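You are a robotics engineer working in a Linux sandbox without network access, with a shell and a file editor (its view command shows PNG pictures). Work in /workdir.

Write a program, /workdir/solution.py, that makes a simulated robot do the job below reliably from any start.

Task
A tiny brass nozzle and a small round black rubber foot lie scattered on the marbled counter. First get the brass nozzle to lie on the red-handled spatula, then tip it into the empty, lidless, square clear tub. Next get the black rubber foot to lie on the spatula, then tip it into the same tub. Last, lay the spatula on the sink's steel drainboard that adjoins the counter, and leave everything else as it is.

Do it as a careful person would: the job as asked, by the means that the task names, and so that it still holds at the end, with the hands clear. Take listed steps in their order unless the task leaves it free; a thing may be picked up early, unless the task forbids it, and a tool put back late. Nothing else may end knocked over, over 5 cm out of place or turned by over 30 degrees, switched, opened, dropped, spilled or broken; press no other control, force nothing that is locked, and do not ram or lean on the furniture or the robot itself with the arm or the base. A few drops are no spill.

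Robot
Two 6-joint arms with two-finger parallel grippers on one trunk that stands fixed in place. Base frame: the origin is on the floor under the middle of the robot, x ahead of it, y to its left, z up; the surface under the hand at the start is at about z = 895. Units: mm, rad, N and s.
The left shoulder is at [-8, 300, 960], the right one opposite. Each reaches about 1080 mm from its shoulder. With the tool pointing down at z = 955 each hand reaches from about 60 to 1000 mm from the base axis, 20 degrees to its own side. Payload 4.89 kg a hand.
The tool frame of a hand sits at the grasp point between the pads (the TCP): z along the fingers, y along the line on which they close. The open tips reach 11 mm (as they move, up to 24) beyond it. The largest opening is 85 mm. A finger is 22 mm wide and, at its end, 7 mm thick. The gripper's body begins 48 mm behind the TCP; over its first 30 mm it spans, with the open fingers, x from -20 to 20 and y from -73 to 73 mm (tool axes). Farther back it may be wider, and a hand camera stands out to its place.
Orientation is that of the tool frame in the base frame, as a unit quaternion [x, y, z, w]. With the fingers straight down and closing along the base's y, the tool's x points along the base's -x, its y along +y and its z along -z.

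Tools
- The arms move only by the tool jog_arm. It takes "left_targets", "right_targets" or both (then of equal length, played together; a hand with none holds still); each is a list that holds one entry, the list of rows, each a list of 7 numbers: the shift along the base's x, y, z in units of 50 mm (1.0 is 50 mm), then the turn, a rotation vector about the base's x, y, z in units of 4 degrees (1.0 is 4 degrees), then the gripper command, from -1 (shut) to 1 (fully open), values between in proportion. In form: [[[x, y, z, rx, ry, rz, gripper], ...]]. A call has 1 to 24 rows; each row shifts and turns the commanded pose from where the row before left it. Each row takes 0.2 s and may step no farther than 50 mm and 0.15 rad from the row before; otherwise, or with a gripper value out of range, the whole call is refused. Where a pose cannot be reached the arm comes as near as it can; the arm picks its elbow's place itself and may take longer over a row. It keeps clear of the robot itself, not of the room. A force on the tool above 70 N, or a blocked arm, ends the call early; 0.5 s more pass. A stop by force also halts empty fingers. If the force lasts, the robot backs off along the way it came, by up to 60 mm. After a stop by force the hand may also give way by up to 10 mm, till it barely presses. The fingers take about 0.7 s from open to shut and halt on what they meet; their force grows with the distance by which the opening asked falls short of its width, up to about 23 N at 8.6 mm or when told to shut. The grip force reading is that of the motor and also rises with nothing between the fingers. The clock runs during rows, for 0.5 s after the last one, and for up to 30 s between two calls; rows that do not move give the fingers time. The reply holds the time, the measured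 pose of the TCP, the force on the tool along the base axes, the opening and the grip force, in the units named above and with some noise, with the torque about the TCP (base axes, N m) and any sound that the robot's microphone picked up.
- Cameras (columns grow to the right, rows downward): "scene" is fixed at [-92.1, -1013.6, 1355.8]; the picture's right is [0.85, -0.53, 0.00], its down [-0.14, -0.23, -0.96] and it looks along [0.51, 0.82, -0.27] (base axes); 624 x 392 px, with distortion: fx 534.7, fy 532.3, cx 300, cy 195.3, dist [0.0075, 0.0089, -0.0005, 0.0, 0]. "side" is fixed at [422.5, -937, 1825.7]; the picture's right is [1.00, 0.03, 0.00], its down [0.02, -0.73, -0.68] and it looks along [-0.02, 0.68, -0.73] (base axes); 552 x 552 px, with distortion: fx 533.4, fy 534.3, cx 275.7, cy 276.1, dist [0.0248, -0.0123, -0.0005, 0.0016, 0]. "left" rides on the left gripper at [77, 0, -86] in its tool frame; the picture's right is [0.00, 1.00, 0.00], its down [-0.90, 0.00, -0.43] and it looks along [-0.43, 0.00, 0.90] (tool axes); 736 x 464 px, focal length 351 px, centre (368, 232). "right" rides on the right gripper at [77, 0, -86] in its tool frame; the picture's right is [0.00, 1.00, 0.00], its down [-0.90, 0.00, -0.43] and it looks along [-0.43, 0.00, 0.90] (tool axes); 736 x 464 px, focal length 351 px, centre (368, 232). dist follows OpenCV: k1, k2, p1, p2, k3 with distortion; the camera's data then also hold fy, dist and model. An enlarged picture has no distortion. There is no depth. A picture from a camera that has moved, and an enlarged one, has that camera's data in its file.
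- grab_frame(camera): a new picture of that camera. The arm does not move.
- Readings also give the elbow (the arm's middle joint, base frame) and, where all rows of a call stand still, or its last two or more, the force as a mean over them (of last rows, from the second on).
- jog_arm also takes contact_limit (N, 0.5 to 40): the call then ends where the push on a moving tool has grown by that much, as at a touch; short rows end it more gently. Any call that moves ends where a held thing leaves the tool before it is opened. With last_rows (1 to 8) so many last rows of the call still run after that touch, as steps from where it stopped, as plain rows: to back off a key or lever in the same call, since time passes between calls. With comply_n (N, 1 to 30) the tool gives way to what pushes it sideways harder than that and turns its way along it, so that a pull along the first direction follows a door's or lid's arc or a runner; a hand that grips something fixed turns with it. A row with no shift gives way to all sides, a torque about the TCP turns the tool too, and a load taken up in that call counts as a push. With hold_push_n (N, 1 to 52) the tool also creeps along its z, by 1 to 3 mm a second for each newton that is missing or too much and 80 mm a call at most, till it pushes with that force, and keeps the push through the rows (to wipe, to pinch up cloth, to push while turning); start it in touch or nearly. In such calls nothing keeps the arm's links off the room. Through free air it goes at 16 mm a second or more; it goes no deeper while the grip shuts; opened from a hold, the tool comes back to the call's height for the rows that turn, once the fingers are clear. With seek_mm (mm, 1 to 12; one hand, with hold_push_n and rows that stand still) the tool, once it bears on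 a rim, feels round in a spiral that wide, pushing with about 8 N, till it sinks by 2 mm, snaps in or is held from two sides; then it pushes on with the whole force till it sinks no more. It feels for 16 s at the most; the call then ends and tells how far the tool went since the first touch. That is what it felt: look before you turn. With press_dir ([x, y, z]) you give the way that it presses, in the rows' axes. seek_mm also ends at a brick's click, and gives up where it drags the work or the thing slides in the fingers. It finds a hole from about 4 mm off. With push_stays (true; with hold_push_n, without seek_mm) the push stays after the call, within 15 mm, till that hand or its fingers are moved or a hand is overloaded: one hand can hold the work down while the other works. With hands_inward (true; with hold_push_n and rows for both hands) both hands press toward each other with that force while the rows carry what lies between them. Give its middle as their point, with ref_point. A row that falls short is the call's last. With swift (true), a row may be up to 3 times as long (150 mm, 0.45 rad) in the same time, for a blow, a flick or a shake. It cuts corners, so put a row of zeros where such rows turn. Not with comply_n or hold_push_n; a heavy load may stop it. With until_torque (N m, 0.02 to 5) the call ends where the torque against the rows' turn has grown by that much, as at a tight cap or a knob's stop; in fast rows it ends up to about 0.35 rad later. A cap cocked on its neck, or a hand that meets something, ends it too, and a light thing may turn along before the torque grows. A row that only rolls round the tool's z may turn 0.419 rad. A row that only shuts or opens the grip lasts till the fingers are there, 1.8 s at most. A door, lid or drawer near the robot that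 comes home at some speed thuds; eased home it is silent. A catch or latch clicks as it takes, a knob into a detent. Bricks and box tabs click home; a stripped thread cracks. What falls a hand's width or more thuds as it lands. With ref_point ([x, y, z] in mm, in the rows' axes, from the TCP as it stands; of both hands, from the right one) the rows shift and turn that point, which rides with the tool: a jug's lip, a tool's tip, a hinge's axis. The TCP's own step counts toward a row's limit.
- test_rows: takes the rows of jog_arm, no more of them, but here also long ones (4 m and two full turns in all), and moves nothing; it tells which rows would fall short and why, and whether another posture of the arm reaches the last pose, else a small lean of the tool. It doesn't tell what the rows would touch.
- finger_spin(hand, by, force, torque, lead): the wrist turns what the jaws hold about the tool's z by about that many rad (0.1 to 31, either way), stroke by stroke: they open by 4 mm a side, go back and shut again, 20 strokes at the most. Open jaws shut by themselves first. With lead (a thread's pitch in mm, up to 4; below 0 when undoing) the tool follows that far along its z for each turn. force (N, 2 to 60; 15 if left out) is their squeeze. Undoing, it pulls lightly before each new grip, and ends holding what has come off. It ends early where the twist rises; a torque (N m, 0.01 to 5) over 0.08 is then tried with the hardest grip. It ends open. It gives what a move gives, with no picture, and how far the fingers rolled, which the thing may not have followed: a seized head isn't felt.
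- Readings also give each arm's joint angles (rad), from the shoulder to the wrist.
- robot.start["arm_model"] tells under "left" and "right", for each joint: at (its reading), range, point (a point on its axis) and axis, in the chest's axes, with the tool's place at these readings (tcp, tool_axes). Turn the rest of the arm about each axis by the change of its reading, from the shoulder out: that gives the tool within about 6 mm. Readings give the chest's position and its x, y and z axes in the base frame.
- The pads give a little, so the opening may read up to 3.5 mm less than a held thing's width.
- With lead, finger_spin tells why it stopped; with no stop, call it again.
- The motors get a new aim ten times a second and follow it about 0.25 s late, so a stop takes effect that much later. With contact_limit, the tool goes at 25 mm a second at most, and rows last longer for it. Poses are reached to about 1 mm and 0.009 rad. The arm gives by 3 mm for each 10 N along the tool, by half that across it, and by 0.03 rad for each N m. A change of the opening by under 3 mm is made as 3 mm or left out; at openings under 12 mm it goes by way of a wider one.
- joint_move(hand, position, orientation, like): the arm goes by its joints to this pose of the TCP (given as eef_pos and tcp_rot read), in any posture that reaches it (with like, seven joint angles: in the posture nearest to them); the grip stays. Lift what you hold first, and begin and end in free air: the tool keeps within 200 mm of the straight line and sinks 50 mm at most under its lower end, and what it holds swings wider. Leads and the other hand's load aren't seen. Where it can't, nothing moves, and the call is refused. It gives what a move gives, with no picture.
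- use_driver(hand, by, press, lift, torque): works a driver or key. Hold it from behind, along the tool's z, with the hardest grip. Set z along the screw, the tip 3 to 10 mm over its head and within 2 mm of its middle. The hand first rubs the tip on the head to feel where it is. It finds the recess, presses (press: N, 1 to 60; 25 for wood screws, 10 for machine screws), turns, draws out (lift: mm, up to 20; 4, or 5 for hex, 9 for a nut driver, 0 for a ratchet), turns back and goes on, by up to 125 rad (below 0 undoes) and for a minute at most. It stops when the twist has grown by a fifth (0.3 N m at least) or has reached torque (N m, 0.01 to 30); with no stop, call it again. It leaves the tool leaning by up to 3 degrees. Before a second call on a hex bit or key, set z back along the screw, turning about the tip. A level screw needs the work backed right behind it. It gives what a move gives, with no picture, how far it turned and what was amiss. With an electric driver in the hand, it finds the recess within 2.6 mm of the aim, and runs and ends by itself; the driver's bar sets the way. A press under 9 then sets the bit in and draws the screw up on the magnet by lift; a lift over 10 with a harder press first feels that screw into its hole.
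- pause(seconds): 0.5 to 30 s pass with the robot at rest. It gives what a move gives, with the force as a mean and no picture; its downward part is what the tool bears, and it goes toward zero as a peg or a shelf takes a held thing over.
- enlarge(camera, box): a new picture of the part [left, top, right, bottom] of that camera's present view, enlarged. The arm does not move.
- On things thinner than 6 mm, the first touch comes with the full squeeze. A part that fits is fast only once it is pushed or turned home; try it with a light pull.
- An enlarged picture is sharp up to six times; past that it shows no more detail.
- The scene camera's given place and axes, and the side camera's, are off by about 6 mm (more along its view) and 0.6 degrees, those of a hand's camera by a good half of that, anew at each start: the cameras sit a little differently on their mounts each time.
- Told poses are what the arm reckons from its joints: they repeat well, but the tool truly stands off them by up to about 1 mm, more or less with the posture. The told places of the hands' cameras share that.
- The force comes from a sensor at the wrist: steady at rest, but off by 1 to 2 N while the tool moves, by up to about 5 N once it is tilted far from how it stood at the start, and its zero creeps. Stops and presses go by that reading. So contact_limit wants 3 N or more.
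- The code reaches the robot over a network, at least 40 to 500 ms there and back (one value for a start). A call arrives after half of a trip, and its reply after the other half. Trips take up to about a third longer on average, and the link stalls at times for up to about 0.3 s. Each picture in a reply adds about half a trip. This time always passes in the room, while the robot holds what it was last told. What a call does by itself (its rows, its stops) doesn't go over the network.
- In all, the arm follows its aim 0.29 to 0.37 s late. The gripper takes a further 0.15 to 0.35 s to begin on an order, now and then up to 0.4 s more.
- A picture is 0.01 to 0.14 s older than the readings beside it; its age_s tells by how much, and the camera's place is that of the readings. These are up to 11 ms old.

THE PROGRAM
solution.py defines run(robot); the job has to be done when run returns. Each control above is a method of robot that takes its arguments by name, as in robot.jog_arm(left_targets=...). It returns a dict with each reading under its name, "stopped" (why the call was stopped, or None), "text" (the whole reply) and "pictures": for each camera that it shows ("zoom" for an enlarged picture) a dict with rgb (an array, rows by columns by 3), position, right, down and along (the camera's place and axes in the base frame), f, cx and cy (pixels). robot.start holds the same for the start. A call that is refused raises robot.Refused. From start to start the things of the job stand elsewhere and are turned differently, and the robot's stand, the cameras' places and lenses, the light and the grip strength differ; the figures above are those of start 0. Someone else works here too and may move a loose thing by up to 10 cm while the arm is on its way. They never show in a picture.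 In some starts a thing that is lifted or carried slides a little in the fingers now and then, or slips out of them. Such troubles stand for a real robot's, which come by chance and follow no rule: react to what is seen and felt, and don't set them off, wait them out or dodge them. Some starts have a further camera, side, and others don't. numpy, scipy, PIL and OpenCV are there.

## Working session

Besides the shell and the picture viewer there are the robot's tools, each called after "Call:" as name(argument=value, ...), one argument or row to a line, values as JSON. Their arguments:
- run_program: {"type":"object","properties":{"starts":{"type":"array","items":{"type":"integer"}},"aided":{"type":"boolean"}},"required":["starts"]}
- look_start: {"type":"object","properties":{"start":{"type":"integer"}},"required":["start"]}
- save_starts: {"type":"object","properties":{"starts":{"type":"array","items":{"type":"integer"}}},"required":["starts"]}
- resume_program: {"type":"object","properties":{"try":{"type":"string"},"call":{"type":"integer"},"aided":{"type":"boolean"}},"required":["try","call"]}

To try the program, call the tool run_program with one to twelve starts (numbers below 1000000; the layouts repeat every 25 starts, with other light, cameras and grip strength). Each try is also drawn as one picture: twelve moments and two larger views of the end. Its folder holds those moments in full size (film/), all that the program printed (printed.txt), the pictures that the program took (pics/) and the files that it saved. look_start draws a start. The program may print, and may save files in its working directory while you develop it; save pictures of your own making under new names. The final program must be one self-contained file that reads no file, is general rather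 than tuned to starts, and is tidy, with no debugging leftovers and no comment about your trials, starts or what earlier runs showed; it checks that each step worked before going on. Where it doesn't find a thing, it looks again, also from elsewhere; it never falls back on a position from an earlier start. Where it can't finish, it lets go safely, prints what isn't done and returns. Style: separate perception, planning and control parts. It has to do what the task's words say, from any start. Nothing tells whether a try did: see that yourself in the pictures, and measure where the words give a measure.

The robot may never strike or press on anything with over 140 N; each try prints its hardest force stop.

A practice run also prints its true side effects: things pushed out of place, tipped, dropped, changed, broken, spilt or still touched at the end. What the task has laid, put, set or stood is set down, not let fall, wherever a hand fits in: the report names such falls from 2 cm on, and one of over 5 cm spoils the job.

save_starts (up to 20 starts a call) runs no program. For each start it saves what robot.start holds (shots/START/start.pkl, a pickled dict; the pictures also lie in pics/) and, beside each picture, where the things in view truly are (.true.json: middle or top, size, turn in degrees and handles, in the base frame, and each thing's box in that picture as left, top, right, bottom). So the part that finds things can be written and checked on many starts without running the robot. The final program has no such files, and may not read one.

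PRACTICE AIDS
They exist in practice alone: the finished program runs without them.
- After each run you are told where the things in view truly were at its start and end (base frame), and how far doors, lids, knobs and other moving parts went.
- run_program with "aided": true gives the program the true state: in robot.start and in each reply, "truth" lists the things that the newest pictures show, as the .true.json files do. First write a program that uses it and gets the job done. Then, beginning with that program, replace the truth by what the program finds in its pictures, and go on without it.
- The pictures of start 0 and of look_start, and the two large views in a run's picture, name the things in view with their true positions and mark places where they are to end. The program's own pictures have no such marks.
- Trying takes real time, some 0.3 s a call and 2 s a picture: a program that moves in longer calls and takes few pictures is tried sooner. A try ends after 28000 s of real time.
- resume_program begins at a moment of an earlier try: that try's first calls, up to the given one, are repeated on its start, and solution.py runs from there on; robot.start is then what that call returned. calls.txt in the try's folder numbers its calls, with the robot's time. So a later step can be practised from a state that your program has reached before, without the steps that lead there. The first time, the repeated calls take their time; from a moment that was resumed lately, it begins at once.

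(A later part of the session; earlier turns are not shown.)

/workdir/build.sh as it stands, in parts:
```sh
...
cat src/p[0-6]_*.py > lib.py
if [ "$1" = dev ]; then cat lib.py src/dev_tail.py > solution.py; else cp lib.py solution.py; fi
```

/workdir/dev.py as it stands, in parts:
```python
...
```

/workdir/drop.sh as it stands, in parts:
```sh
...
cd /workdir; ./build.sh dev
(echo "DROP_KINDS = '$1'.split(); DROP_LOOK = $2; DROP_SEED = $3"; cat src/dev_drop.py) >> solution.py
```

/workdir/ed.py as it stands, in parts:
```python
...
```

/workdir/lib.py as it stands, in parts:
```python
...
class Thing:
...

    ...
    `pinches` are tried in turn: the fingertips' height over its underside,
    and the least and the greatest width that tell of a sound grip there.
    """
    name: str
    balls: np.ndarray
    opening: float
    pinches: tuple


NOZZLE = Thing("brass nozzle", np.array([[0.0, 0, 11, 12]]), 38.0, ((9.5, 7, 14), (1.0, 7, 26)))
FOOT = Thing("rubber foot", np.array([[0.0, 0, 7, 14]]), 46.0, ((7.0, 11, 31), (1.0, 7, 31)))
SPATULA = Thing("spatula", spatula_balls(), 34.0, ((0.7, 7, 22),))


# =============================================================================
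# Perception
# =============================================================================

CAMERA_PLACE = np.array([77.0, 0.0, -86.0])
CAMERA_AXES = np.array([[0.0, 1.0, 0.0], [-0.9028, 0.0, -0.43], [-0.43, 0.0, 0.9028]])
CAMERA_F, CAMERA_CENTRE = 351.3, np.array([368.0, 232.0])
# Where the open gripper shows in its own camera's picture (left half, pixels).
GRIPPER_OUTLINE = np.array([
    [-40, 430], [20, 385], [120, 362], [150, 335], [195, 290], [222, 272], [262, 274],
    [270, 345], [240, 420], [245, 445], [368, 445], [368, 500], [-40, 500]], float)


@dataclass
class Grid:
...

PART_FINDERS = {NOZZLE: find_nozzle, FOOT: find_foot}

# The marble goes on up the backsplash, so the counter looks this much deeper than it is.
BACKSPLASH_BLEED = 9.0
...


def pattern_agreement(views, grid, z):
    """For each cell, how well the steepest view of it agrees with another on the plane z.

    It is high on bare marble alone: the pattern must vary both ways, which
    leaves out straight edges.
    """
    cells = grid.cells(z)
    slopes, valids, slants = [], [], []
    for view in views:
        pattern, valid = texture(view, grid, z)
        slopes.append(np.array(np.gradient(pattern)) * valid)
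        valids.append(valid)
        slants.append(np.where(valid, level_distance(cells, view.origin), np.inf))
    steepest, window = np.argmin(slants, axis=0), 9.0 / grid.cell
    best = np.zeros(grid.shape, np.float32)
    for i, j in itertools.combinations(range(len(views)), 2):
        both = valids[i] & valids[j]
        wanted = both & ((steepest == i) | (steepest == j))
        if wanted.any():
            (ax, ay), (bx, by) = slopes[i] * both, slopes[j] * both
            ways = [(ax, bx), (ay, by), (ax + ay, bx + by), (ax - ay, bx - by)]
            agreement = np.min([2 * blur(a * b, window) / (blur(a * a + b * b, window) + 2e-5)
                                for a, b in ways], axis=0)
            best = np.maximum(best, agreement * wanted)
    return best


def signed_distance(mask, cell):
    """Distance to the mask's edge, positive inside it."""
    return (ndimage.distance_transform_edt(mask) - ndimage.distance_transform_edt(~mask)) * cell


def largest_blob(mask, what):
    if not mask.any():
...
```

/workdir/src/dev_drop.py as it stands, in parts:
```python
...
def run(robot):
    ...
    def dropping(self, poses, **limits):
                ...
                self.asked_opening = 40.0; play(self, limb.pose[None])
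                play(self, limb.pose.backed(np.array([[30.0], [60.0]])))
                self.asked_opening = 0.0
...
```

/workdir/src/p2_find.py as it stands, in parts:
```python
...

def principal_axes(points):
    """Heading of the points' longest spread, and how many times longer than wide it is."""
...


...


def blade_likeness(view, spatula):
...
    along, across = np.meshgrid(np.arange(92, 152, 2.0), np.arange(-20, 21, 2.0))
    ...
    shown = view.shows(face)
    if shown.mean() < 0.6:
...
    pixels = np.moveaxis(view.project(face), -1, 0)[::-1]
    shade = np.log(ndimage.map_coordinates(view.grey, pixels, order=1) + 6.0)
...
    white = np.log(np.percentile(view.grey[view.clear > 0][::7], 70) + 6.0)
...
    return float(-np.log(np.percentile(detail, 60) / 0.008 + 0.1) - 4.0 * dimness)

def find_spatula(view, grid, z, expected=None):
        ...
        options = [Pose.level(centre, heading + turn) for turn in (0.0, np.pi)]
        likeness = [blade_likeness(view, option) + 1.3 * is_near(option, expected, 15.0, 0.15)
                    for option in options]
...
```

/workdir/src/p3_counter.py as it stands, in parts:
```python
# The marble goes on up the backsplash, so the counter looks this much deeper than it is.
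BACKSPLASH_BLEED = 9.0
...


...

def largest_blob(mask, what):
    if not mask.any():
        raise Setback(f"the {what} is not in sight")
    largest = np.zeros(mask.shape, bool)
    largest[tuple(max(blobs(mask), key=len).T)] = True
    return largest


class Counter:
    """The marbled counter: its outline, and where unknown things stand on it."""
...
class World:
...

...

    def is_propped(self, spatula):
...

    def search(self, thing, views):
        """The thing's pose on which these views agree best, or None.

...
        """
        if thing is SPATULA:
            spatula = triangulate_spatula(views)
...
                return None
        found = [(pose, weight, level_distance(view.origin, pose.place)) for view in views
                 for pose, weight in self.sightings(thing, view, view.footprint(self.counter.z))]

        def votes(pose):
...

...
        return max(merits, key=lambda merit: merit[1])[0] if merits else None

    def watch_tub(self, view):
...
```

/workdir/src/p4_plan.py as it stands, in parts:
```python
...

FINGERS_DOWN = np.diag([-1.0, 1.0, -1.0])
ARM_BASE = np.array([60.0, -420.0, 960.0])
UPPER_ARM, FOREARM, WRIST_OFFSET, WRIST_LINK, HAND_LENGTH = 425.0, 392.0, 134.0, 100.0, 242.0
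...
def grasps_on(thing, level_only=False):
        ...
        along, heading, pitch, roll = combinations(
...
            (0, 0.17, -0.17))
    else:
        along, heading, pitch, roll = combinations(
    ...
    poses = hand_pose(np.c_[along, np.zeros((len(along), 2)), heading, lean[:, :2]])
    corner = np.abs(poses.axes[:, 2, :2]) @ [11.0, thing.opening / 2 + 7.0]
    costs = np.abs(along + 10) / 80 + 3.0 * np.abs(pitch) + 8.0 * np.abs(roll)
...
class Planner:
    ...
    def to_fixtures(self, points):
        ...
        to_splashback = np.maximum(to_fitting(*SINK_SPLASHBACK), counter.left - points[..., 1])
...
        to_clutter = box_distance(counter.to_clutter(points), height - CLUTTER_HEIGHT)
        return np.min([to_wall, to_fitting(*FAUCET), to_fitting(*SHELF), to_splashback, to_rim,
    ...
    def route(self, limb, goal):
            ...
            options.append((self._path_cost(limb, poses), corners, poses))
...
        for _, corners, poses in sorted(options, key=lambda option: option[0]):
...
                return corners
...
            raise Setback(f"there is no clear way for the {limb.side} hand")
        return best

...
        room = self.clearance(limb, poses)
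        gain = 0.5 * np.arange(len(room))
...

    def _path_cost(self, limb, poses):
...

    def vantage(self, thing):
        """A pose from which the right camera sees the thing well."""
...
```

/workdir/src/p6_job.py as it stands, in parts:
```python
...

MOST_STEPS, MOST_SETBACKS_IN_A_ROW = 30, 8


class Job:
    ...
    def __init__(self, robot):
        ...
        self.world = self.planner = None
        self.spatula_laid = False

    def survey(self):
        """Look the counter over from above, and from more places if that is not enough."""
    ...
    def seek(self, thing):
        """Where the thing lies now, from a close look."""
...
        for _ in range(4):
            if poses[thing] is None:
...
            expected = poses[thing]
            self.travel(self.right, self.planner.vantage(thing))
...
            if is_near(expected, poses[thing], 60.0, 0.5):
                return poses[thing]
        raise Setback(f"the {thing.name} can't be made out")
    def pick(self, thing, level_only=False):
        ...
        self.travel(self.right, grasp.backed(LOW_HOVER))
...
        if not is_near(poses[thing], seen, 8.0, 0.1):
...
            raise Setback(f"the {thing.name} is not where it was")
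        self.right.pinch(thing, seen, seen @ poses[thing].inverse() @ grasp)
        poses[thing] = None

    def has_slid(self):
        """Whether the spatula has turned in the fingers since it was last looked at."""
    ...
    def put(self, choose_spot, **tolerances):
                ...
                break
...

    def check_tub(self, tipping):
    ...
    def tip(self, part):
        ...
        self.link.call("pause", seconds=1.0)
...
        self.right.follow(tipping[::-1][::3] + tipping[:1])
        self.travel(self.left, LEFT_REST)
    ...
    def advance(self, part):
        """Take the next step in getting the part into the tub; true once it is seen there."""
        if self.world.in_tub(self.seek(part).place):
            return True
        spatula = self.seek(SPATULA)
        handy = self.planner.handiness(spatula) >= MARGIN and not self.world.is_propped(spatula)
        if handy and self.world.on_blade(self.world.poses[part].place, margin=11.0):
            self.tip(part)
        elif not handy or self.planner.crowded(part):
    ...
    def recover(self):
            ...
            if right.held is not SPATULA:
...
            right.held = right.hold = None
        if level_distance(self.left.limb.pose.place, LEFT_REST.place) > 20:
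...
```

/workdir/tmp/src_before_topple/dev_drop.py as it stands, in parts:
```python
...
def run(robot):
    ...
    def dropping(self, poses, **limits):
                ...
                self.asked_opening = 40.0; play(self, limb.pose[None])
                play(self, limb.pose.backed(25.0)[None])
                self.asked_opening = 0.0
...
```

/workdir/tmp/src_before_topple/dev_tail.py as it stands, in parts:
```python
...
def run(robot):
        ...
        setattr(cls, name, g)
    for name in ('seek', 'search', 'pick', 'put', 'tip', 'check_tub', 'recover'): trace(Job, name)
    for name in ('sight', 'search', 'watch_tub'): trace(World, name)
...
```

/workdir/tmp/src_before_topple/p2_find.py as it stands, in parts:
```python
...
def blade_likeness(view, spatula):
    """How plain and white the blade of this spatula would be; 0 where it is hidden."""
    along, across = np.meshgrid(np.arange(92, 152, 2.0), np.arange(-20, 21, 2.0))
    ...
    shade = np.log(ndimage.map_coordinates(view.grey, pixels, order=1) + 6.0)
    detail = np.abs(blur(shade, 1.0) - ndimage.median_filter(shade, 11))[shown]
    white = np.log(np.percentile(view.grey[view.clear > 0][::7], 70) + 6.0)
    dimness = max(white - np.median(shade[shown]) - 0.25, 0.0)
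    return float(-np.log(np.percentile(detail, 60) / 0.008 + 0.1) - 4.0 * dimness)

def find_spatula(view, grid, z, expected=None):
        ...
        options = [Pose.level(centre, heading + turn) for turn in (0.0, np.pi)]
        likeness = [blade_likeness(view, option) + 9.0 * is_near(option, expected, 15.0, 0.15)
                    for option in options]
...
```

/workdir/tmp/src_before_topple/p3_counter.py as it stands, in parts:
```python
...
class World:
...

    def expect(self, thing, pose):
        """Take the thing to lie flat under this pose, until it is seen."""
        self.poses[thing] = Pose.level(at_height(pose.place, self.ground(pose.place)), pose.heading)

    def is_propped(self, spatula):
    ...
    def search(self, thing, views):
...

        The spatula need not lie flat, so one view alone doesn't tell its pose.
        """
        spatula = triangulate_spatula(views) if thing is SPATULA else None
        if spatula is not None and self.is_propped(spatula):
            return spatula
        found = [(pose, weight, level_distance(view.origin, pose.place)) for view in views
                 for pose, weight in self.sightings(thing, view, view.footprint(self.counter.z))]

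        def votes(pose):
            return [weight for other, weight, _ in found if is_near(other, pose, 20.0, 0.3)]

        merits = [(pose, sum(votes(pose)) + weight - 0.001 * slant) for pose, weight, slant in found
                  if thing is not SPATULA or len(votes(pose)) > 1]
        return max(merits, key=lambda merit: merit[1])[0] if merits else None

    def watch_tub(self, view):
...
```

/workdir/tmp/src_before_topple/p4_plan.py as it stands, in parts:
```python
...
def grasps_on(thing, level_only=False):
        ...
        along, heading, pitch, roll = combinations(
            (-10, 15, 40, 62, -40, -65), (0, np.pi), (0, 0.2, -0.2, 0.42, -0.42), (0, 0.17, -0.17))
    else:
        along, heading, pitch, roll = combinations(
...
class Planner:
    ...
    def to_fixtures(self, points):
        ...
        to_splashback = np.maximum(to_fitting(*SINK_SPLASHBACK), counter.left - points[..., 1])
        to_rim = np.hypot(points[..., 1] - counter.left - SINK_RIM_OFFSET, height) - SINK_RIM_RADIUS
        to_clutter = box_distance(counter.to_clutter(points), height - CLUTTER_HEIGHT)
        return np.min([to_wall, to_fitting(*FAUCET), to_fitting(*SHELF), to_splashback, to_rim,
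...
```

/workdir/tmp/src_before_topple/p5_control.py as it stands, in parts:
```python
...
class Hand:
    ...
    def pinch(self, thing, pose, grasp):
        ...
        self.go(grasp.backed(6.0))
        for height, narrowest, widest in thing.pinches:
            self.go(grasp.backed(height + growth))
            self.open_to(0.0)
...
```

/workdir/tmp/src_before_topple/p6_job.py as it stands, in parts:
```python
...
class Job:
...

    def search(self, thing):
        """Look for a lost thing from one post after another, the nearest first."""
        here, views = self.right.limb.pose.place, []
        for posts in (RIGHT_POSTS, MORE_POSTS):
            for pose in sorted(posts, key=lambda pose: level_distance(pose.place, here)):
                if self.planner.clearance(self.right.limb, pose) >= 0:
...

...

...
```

```bash
cd /workdir && cp -r src tmp/src_before_topple && python3 - <<'EOF'
from ed import edit
edit('src/p2_find.py',
('''    """How plain and white the blade of this spatula would be; 0 where it is hidden."""''',
 '''    """How plain and white the blade of this spatula would be, but for a part on it."""'''),
('''    if shown.mean() < 0.6:
        return 0.0
''','''    if shown.mean() < 0.6:
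        return UNSEEN_BLADE
'''),
('''    detail = np.abs(blur(shade, 1.0) - ndimage.median_filter(shade, 11))[shown]
    white = np.log(np.percentile(view.grey[view.clear > 0][::7], 70) + 6.0)
    dimness = max(white - np.median(shade[shown]) - 0.25, 0.0)
''','''    bare = shown & ~morph(shade < np.percentile(shade[shown], 70) - 0.45, cv2.MORPH_DILATE, 4)
    judged = bare if bare.sum() >= 100 else shown
    detail = np.abs(blur(shade, 1.0) - ndimage.median_filter(shade, 11))[judged]
    white = np.log(np.percentile(view.grey[view.clear > 0][::7], 70) + 6.0)
    dimness = max(white - np.median(shade[judged]) - 0.25, 0.0)
'''),
('''def blade_likeness(view, spatula):''','''# The likeness that is taken for a blade which is out of sight.
UNSEEN_BLADE = -0.2


def blade_likeness(view, spatula):'''),
('9.0 * is_near(option, expected','1.3 * is_near(option, expected'))
edit('src/p4_plan.py',
('''        to_rim = np.hypot(points[..., 1] - counter.left - SINK_RIM_OFFSET, height) - SINK_RIM_RADIUS
''','''        beside_rim = points[..., 1] - counter.left - SINK_RIM_OFFSET
        to_rim = np.hypot(beside_rim, np.maximum(height, 0)) - SINK_RIM_RADIUS
'''),
('''        for _, corners, poses in sorted(options, key=lambda option: option[0]):
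            room = self.clearance(limb, poses)
            gain = 0.5 * np.arange(len(room))
            wanted = np.minimum(MARGIN, np.minimum(room[0] + gain, room[-1] + gain[::-1]))
            if (room >= wanted - 2.0).all():
                return corners
        raise Setback(f"there is no clear way for the {limb.side} hand")
''','''        best, least = None, MARGIN + 2.0
        for _, corners, poses in sorted(options, key=lambda option: option[0]):
            shortfall = self._shortfall(limb, poses)
            if shortfall <= 2.0:
                return corners
            if shortfall < least - 0.5:
                best, least = corners, shortfall
        if best is None:
            raise Setback(f"there is no clear way for the {limb.side} hand")
        return best

    def _shortfall(self, limb, poses):
        """How much room a path lacks; near its ends it need only gain on what they have."""
        room = self.clearance(limb, poses)
        gain = 0.5 * np.arange(len(room))
        return (np.minimum(MARGIN, np.minimum(room[0] + gain, room[-1] + gain[::-1])) - room).max()
'''),
('''            (-10, 15, 40, 62, -40, -65), (0, np.pi), (0, 0.2, -0.2, 0.42, -0.42), (0, 0.17, -0.17))
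''','''            (-10, 15, 40, 62, -40, -65), (0, np.pi), (0, 0.2, -0.2, 0.42, -0.42, 0.65, 0.87),
            (0, 0.17, -0.17))
'''))
edit('src/p3_counter.py',
('''    def expect(self, thing, pose):
        """Take the thing to lie flat under this pose, until it is seen."""
        self.poses[thing] = Pose.level(at_height(pose.place, self.ground(pose.place)), pose.heading)
''','''    def flat_under(self, pose):
        """The pose of a thing that has come to lie flat below this pose."""
        return Pose.level(at_height(pose.place, self.ground(pose.place)), pose.heading)
'''),
('''        The spatula need not lie flat, so one view alone doesn't tell its pose.
        """
        spatula = triangulate_spatula(views) if thing is SPATULA else None
        if spatula is not None and self.is_propped(spatula):
            return spatula
        found = [(pose, weight, level_distance(view.origin, pose.place)) for view in views
                 for pose, weight in self.sightings(thing, view, view.footprint(self.counter.z))]

        def votes(pose):
            return [weight for other, weight, _ in found if is_near(other, pose, 20.0, 0.3)]

        merits = [(pose, sum(votes(pose)) + weight - 0.001 * slant) for pose, weight, slant in found
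                  if thing is not SPATULA or len(votes(pose)) > 1]
        return max(merits, key=lambda merit: merit[1])[0] if merits else None
''','''        The spatula is taken to lie flat only where many views don't fix its height.
        """
        if thing is SPATULA:
            spatula = triangulate_spatula(views)
            if spatula is not None:
                return spatula if self.is_propped(spatula) else self.flat_under(spatula)
            if len(views) < MANY_VIEWS:
                return None
        found = [(pose, weight, level_distance(view.origin, pose.place)) for view in views
                 for pose, weight in self.sightings(thing, view, view.footprint(self.counter.z))]

        def votes(pose):
            return sum(weight for other, weight, _ in found if is_near(other, pose, 20.0, 0.3))

        merits = [(pose, votes(pose) + weight - 0.001 * slant) for pose, weight, slant in found]
        return max(merits, key=lambda merit: merit[1])[0] if merits else None
'''),
('''BACKSPLASH_BLEED = 9.0
''','''BACKSPLASH_BLEED = 9.0
MANY_VIEWS = 10
'''))
edit('src/p6_job.py',
('''    def search(self, thing):
        """Look for a lost thing from one post after another, the nearest first."""
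        here, views = self.right.limb.pose.place, []
        for posts in (RIGHT_POSTS, MORE_POSTS):
            for pose in sorted(posts, key=lambda pose: level_distance(pose.place, here)):
                if self.planner.clearance(self.right.limb, pose) >= 0:
                    self.travel(self.right, pose)
                    views.append(self.look())
                    found = self.world.search(thing, views) if len(views) > 1 else None
                    if found is not None:
                        return found
''','''    def search(self, thing, views):
        """Look for a lost thing from one post after another, the nearest first."""
        here = self.right.limb.pose.place
        for pose in sorted(RIGHT_POSTS + MORE_POSTS, key=lambda at: level_distance(at.place, here)):
            if self.planner.clearance(self.right.limb, pose) >= 0:
                self.travel(self.right, pose)
                views = views + [self.look()]
                found = self.world.search(thing, views) if len(views) > 1 else None
                if found is not None:
                    return found
'''),
('''        poses = self.world.poses
        for _ in range(4):
            if poses[thing] is None:
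                poses[thing] = self.search(thing)
            expected = poses[thing]
            self.travel(self.right, self.planner.vantage(thing))
            poses[thing] = self.world.sight(thing, self.look())
''','''        poses, views = self.world.poses, []
        for _ in range(4):
            if poses[thing] is None:
                poses[thing] = self.search(thing, views)
            expected = poses[thing]
            self.travel(self.right, self.planner.vantage(thing))
            views = [self.look()]
            poses[thing] = self.world.sight(thing, views[0])
'''),
('''        seen = self.world.sight(thing, self.look())
        if not is_near(poses[thing], seen, 8.0, 0.1):
            raise Setback(f"the {thing.name} is not where it was")
''','''        view = self.look()
        seen = self.world.sight(thing, view) if view.axes[2, 2] < -0.6 else poses[thing]
        if not is_near(poses[thing], seen, 8.0, 0.1):
            poses[thing] = None if thing is SPATULA else poses[thing]
            raise Setback(f"the {thing.name} is not where it was")
'''),
('''        self.world.expect(thing, self.right.set_down(spot, **tolerances))
''','''        self.world.poses[thing] = self.world.flat_under(self.right.set_down(spot, **tolerances))
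'''),
('''        self.world.expect(part, tub)
''','''        self.world.poses[part] = tub
'''),
('''                world.expect(right.held, right.pose @ right.hold.inverse())
''','''                world.poses[right.held] = world.flat_under(right.pose @ right.hold.inverse())
'''))
edit('src/dev_drop.py',('limb.pose.backed(25.0)[None]','limb.pose.backed(np.array([[30.0], [60.0]]))'))
EOF
./build.sh dev; grep -n "expect(" src/*
```

```text
(no output)
```

```bash
cd /workdir && python3 - <<'EOF'
from ed import edit
edit('src/p0_head.py',
('''    and the least and the greatest width that tell of a sound grip there.
    """
    name: str
    balls: np.ndarray
    opening: float
    pinches: tuple


NOZZLE = Thing("brass nozzle", np.array([[0.0, 0, 11, 12]]), 38.0, ((9.5, 7, 14), (1.0, 7, 26)))
FOOT = Thing("rubber foot", np.array([[0.0, 0, 7, 14]]), 46.0, ((7.0, 11, 31), (1.0, 7, 31)))
''','''    and the least and the greatest width that tell of a sound grip there.
    The two parts are a stem with a wider head: `cylinders` has the radius and
    both ends of each, from the stem's end on.
    """
    name: str
    balls: np.ndarray
    opening: float
    pinches: tuple
    cylinders: tuple = ()

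    @property
    def topple(self):
        """How far a part that stands on its stem turns until it lies on its side."""
        (thin, _, neck), (wide, _, _) = self.cylinders
        return np.arctan2(neck, wide - thin)

    @property
    def toppled(self):
        """Its pose then, seen from the ground under the end of its stem, which points along x."""
        return Pose(self.cylinders[0][0] * np.sin(self.topple) * UP, turned([0.0, -self.topple, 0.0]))


NOZZLE = Thing("brass nozzle", np.array([[0.0, 0, 11, 12]]), 38.0, ((9.5, 7, 14), (1.0, 7, 26)),
               ((5.2, 0.0, 16.0), (9.0, 16.0, 22.0)))
FOOT = Thing("rubber foot", np.array([[0.0, 0, 7, 14]]), 46.0, ((7.0, 11, 31), (1.0, 7, 31)),
             ((7.6, 0.0, 11.2), (14.0, 11.2, 14.0)))
'''))
edit('src/p2_find.py',
('''PART_FINDERS = {NOZZLE: find_nozzle, FOOT: find_foot}
''','''PART_FINDERS = {NOZZLE: find_nozzle, FOOT: find_foot}


def shown_outline(part, view, grid, z):
    """The cells of a small grid round the part in which the view shows it."""
    logs, _ = view.rectify(colours(view), grid, z)
    if part is NOZZLE:
        yellow = logs[..., 1] - logs[..., 2]
        mask = yellow > 0.4 * np.percentile(yellow, 96)
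    else:
        shade = logs.max(axis=2)
        mask = shade < np.percentile(shade, [5, 70]).mean()
    mask = ndimage.binary_fill_holes(morph(mask, cv2.MORPH_OPEN, 1.5 / grid.cell))
    return largest_blob(mask, part.name)


def model_outline(part, pose, view, grid, z):
    """The cells in which the view would show the part, if it were at this pose."""
    ring = 0.96 * unit(np.linspace(0, 2 * np.pi, 16, endpoint=False))
    mask = np.zeros(grid.shape, np.uint8)
    for radius, *ends in part.cylinders:
        rims = pose.to_base(np.concatenate([radius * ring + end * UP for end in ends]))
        cells = grid.index(view.on_plane(view.project(rims), z))[:, ::-1]
        cv2.fillConvexPoly(mask, cv2.convexHull(cells.round().astype(np.int32)), 1)
    return mask > 0


def find_toppled(part, view, place):
    """The pose of the part at this place if its outline shows it on its side; else None."""
    grid, z, length = Grid.around(place, 26.0, 0.25), place[2] + 8.0, part.cylinders[-1][-1]
    shown = shown_outline(part, view, grid, z)
    middle = middle_of(shown, grid, z)

    def fit(pose):
        pose = pose.shifted(at_height(middle - pose.to_base(length / 2 * UP), 0.0))
        pose = pose.shifted(middle - middle_of(model_outline(part, pose, view, grid, z), grid, z))
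        outline = model_outline(part, pose, view, grid, z)
        return (outline & shown).sum() / (outline | shown).sum(), pose

    standing = max(fit(Pose(place, np.eye(3)))[0], fit(Pose(place + length * UP, FINGERS_DOWN))[0])
    overlap, pose = max((fit(Pose.level(place, heading) @ part.toppled)
                         for heading in np.radians(np.arange(0, 360, 6))), key=lambda fit: fit[0])
    DEBUG[:] = standing, overlap, shown, model_outline(part, pose, view, grid, z), view.rectify(view.rgb, grid, z)[0]
    return pose if overlap > max(standing + 0.06, 0.75) else None
DEBUG = []
'''))
EOF
./build.sh dev
cat > t_att4.py <<'EOF'
import pickle,sys,time
from dev import *
from lib import *
import lib
D=pickle.load(open('tmp/parts.pkl','rb')); rng=np.random.default_rng(0); ims=[]; lab=[]; np.set_printoptions(precision=2)
for k,part in (('N',NOZZLE),('F',FOOT)):
  for top in (False,True):
    items=[o for o in D if o[0]==k and (50<o[3][4]<150)==top and (top or o[1]['tcp'][0][2]>1000)]
    items=[items[i] for i in rng.permutation(len(items))[:(60 if top else 150)]]; rows=[]; t0=time.time()
    for _,v,mount,t,path,intub in items:
        V=View(v,'right',v['tcp'][1],mount); ground=899. if intub else (903. if t[2]-(903 if top and k=='N' else 906 if top or k=='N' else 902)>5 else 895.)
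        try: p=find_toppled(part,V,at_height(t,ground))
        except Setback: print('none'); continue
        st,sd,shown,model,im=lib.DEBUG
        rows.append((st,sd,p is not None,intub))
        if (p is not None)!=top and len(ims)<24:
            im=(255*(im/255.)**0.6).astype(np.uint8); im[shown&~morph(shown,cv2.MORPH_ERODE,1)]=(0,255,0); im[model&~morph(model,cv2.MORPH_ERODE,1)]=(255,0,0)
            ims.append(im); lab.append(f"{path[5:16]} t{t[4]:.0f} {st:.2f} {sd:.2f}")
    rows=np.array(rows)
    print(k,top,len(rows),'said toppled',rows[:,2].sum(),'in tub',rows[:,3].sum(),'stand',np.percentile(rows[:,0],[0,10,50,100]),'side',np.percentile(rows[:,1],[0,10,50,100]),'side-stand',np.sort(rows[:,1]-rows[:,0])[[0,1,2,3,-4,-3,-2,-1]],(time.time()-t0)/len(rows))
if ims: mont(ims,'tmp/a.png',6,labels=lab)
EOF
python3 t_att4.py
```

```text
N False 150 said toppled 0.0 in tub 4.0 stand [0.44 0.87 0.9  0.96] side [0.5  0.59 0.61 0.78] side-stand [-0.4  -0.33 -0.33 -0.33 -0.14  0.04  0.06  0.09] 0.07721826394399008
N True 60 said toppled 46.0 in tub 56.0 stand [0.04 0.46 0.6  0.77] side [0.05 0.48 0.88 0.93] side-stand [-0.   -0.   -0.    0.    0.32  0.33  0.33  0.38] 0.06691111326217651
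F False 116 said toppled 0.0 in tub 6.0 stand [0.58 0.94 0.95 0.96] side [0.67 0.88 0.9  0.94] side-stand [-0.18 -0.17 -0.14 -0.14 -0.01  0.01  0.09  0.1 ] 0.06484232688772268
F True 54 said toppled 50.0 in tub 54.0 stand [0.39 0.65 0.66 0.85] side [0.42 0.77 0.77 0.96] side-stand [0.03 0.05 0.06 0.1  0.18 0.19 0.2  0.23] 0.07179617440259015
```

View /workdir/tmp/a.png

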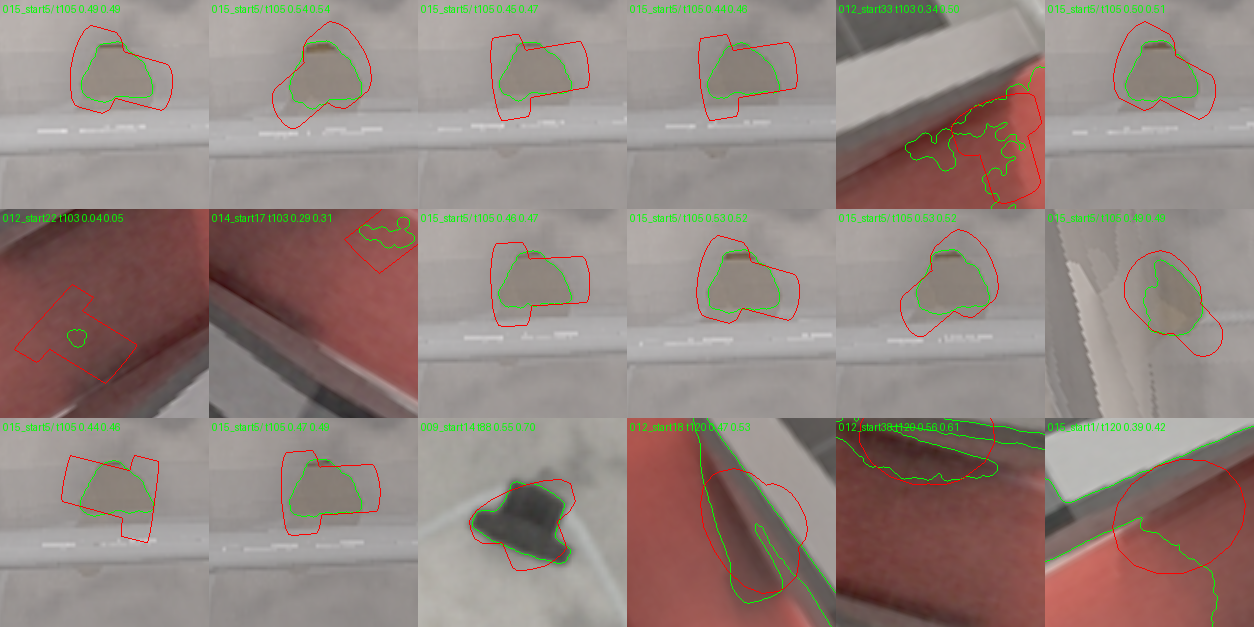

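```bash
cd /workdir && cat > t_att5.py <<'EOF'
import pickle,sys,time
from dev import *
from lib import *
import lib
D=pickle.load(open('tmp/parts.pkl','rb')); ims=[]; lab=[]; seen={}
for k,v,mount,t,path,intub in D:
    if k!='F': continue
    top=50<t[4]<150
    if top: seen[path]=seen.get(path,0)+1
    if top and seen[path]>2: continue
    if not top and v['tcp'][0][2]<1000: continue
    V=View(v,'right',v['tcp'][1],mount); ground=899. if intub else (903. if t[2]-(906 if top else 902)>5 else 895.)
    p=find_toppled(FOOT,V,at_height(t,ground)); st,sd,shown,model,im=lib.DEBUG
    if not top and sd-st<0: continue
    im=(255*(im/255.)**0.6).astype(np.uint8); im[shown&~morph(shown,cv2.MORPH_ERODE,1)]=(0,255,0); im[model&~morph(model,cv2.MORPH_ERODE,1)]=(255,0,0)
    ims.append(im); lab.append(f"{path[5:16]} t{t[4]:.0f} {st:.2f} {sd:.2f}")
mont(ims[:24],'tmp/a.png',6,labels=lab[:24])
EOF
python3 t_att5.py
```

```text
(no output)
```

View /workdir/tmp/a.png

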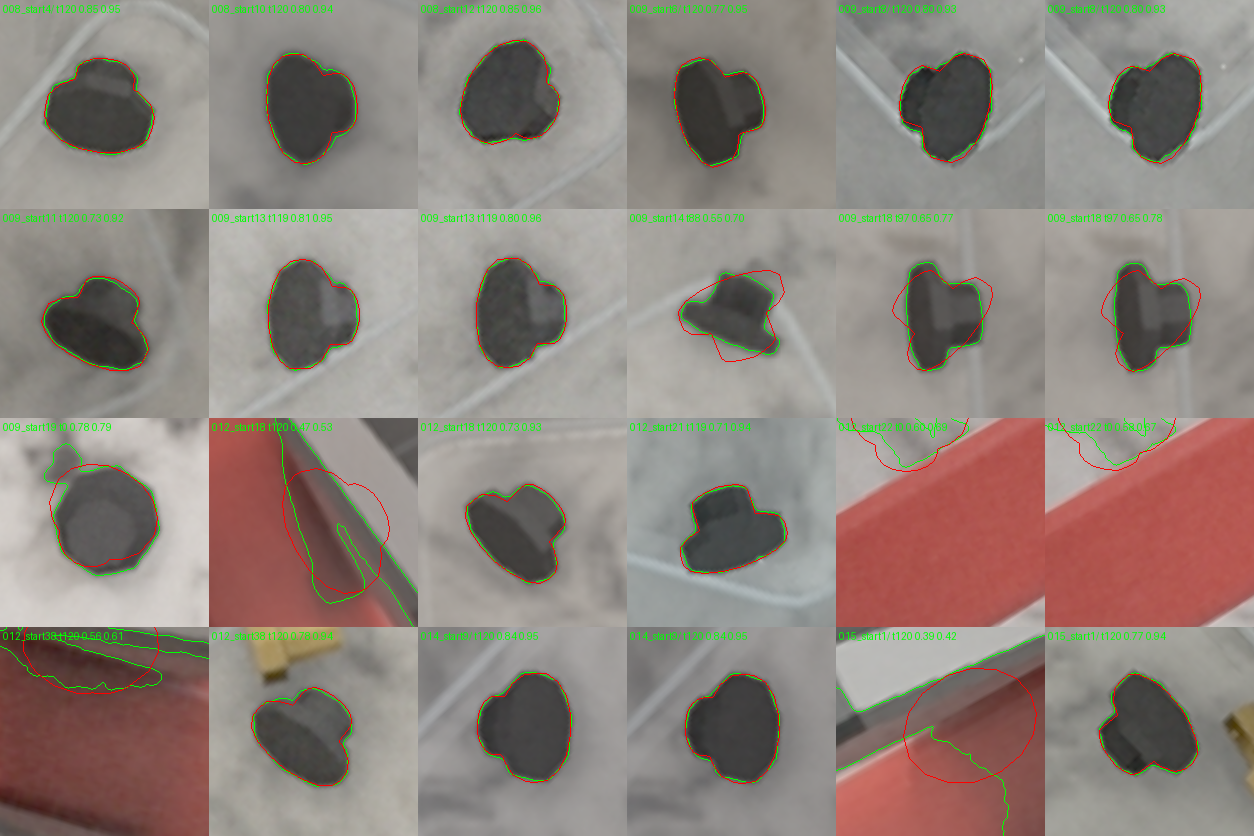

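```bash
cd /workdir && python3 - <<'EOF'
from ed import edit
edit('src/p2_find.py',
('''    DEBUG[:] = standing, overlap, shown, model_outline(part, pose, view, grid, z), view.rectify(view.rgb, grid, z)[0]
    return pose if overlap > max(standing + 0.06, 0.75) else None
DEBUG = []
''','''    return pose if overlap > max(standing + 0.06, 0.78) else None
'''),
('''    standing = max(fit(Pose(place, np.eye(3)))[0], fit(Pose(place + length * UP, FINGERS_DOWN))[0])
''','''    on_stem, on_head = Pose(place, np.eye(3)), Pose(place + length * UP, turned([0.0, np.pi, 0.0]))
    standing = max(fit(on_stem)[0], fit(on_head)[0])
'''),
('''    mask = ndimage.binary_fill_holes(morph(mask, cv2.MORPH_OPEN, 1.5 / grid.cell))
    return largest_blob(mask, part.name)
''','''    mask = ndimage.binary_fill_holes(morph(mask, cv2.MORPH_OPEN, 1.5 / grid.cell))
    return largest_blob(mask, part.name)
'''),
('''def principal_axes(points):''','''def largest_blob(mask, what):
    if not mask.any():
        raise Setback(f"the {what} is not in sight")
    largest = np.zeros(mask.shape, bool)
    largest[tuple(max(blobs(mask), key=len).T)] = True
    return largest


def principal_axes(points):'''))
edit('src/p3_counter.py',
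('''def largest_blob(mask, what):
    if not mask.any():
        raise Setback(f"the {what} is not in sight")
    largest = np.zeros(mask.shape, bool)
    largest[tuple(max(blobs(mask), key=len).T)] = True
    return largest


''',''))
edit('src/p4_plan.py',
('''    def vantage(self, thing):''','''    def righting_grasp(self, part, toppled):
        """A grasp by which the part, lying at this pose, can be stood on its stem; or None.

        The wrist leans toward the part's head, and as far the other way once it stands.
        """
        slant = part.topple / 2
        tips = pitched(HALF_FINGER * np.array([-1.0, 0.0, np.sin(slant)]),
                       np.array([0.0, np.pi]), np.array([-slant, slant]))
        grasps = (toppled @ part.toppled.inverse() @ tips).backed(fingertip_reach(part.opening))
        room = self.grasp_room(part, grasps)
        if room.max() < MARGIN:
            return None
        return grasps[cheapest(0.15 * self.right.turning(grasps), room, f"beside the {part.name}")]

    def vantage(self, thing):'''),
('''@ [11.0, thing.opening / 2 + 7.0]''','''@ [HALF_FINGER, thing.opening / 2 + 7.0]'''),
('''FINGERS_DOWN = np.diag([-1.0, 1.0, -1.0])
''','''FINGERS_DOWN, HALF_FINGER = np.diag([-1.0, 1.0, -1.0]), 11.0
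'''))
edit('src/p5_control.py',
('''        for height, narrowest, widest in thing.pinches:
''','''        upright = pose.axes[2, 2] > 0.9
        for height, narrowest, widest in thing.pinches if upright else thing.pinches[-1:]:
'''))
edit('src/p6_job.py',
('''MOST_STEPS, MOST_SETBACKS_IN_A_ROW = 30, 8
''','''MOST_STEPS, MOST_SETBACKS_IN_A_ROW, MOST_RIGHTINGS = 30, 8, 5
'''),
('''        self.spatula_laid = False

    def survey''','''        self.spatula_laid, self.rightings = False, 0

    def survey'''),
('''            if is_near(expected, poses[thing], 60.0, 0.5):
''','''            if is_near(expected, poses[thing], 60.0, 0.5 if thing is SPATULA else np.inf):
'''),
('''    def has_slid(self):''','''    def stand_on_blade(self, part, toppled):
        """Stand a part that lies on its side on the blade, where it would roll; true if done."""
        grasp = self.planner.righting_grasp(part, toppled)
        if grasp is None or self.rightings == MOST_RIGHTINGS:
            return False
        self.rightings += 1
        self.travel(self.right, grasp.backed(LOW_HOVER))
        self.right.pinch(part, toppled, grasp)
        self.world.poses[part] = None
        self.put(self.planner.blade_spot)
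        return True

    def has_slid(self):'''),
('''        if self.world.in_tub(self.seek(part).place):
            return True
        spatula = self.seek(SPATULA)
        handy = self.planner.handiness(spatula) >= MARGIN and not self.world.is_propped(spatula)
        if handy and self.world.on_blade(self.world.poses[part].place, margin=11.0):
''','''        place = self.seek(part).place
        if self.world.in_tub(place):
            return True
        toppled = find_toppled(part, self.look(), place)
        spatula = self.seek(SPATULA)
        handy = self.planner.handiness(spatula) >= MARGIN and not self.world.is_propped(spatula)
        if handy and toppled is not None and self.stand_on_blade(part, toppled):
            return False
        if handy and self.world.on_blade(place, margin=11.0):
'''))
edit('src/dev_tail.py',("'tip', 'check_tub'","'tip', 'stand_on_blade', 'check_tub'"))
EOF
cat > src/dev_topple.py <<'EOF'

# ---- development only: lay each part on its side once ----
_logged_run = run
def run(robot):
    rng = np.random.default_rng(int(abs(sum(robot.start['right_eef_pos'])) * 10) + TOPPLE_SEED)
    done = set(); put = Job.put
    def toppling(self, choose_spot, **k):
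        part = self.right.limb.held
        if part is SPATULA or part in done: return put(self, choose_spot, **k)
        done.add(part); limb = self.right.limb
        on_blade = rng.random() < 0.5
        spot = (choose_spot if on_blade else self.planner.free_spot)()
        place = (spot @ limb.hold.inverse()).place
        print('TOPPLE', part.name, 'blade' if on_blade else 'counter')
        if part is NOZZLE:
            tilt, lift = 0.9, 8.0
        else:
            tilt, lift = 1.15, 16.0
        hs = rng.permutation(np.radians(np.arange(0, 360, 20)))
        ref = Pose(limb.hold.place, limb.hold.axes)
        base = Pose.level(np.zeros(3), np.arctan2(ref.axes[1, 0], ref.axes[0, 0])).inverse() @ ref
        hands = Pose.level(place + lift * UP, hs) @ Pose(np.zeros(3), turned([0, -tilt, 0])) @ base
        ok = self.planner.clearance(replace(limb, opening=part.opening), hands, [SPATULA]) > 20
        if not ok.any(): return put(self, choose_spot, **k)
        hand = hands[int(ok.argmax())]
        self.travel(self.right, hand.raised(CARRY_GAP))
        self.right.touch(hand, -UP, 10.0, 14.0)
        self.right.go(limb.pose.raised(2.0))
        self.right.release()
        self.world.poses[part] = Pose.level(place, 0.0)
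    Job.put = toppling
    _logged_run(robot)
EOF
cat > topple.sh <<'EOF'
#!/bin/bash
cd /workdir; ./build.sh dev
(echo "TOPPLE_SEED = $1"; cat src/dev_topple.py) >> solution.py
EOF
chmod +x topple.sh; ./topple.sh 0
(python3 t_plan.py 0 1 2 3 4 5 6 7 8 9 10 11 12 > tmp/plan_a.txt 2>&1 &  python3 t_plan.py 13 14 15 16 17 18 19 20 21 22 23 24 > tmp/plan_b.txt 2>&1; wait); cut -c1-60 tmp/plan_a.txt tmp/plan_b.txt; grep -c FAIL tmp/plan_a.txt tmp/plan_b.txt
```

```text
0 tip h-60 end[ 27. -47.] z[149. 129. 108.  85.] L[ 569. -11
1 tip h60 end[27. 47.] z[149. 129. 111.  85.] L[ 465. -180. 
2 tip h-90 end[ -0. -54.] z[149. 132. 120.  85.] L[ 369. -18
3 stage[ 586. -240.]-60 tip h-75 end[ 14. -53.] z[149. 129. 
4 tip h-90 end[ -0. -54.] z[149. 129. 114.  85.] L[ 369. -18
5 tip h-60 end[ 27. -47.] z[149. 132. 120.  85.] L[ 569.  24
6 tip h-45 end[ 14. -53.] z[149. 137. 127.  99.] L[ 569.  17
7 stage[ 506. -320.]-150 tip h-135 end[-38. -38.] z[149. 132
8 stage[ 586. -280.]90 tip h-60 end[ 27. -47.] z[149. 132. 1
9 tip h-45 end[ 38. -38.] z[149. 132. 120.  85.] L[ 569. -11
10 tip h60 end[ 0. 54.] z[146. 140. 133. 111.] L[ 465.  -40.
11 stage[ 386. -248.]120 tip h15 end[14. 53.] z[149. 144. 14
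12 tip h45 end[14. 53.] z[149. 137. 127.  96.] L[ 569.  -40.
13 lean(spatula [11.  3.]) stage[ 346. -240.]-30 tip h15 end
14 tip h-90 end[ -0. -54.] z[149. 132. 120.  85.] L[ 369. -1
15 tip h-45 end[ 38. -38.] z[149. 129. 105.  85.] L[ 569. -1
16 stage[386.   0.]-120 tip h-90 end[ -0. -54.] z[149. 129. 
17 tip h60 end[ 0. 54.] z[146. 137. 130. 105.] L[ 565.  -40.
18 tip h45 end[-14.  53.] z[149. 138. 127. 116.] L[ 567.  24
19 stage[346.   0.]-30 tip h-60 end[ 27. -47.] z[149. 132. 1
20 stage[626. -48.]180 tip h-60 end[ -0. -54.] z[146. 137. 1
21 tip h-60 end[ 27. -47.] z[149. 129. 117.  85.] L[ 569.   
22 stage[ 546. -120.]60 tip h-45 end[ 14. -53.] z[149. 134. 
23 tip h-45 end[ 38. -38.] z[149. 132. 120.  85.] L[ 569. -1
24 lean(spatula [-10. -22.]) stage[426. -40.]-90 tip h-75 en
tmp/plan_a.txt:0
tmp/plan_b.txt:0
```

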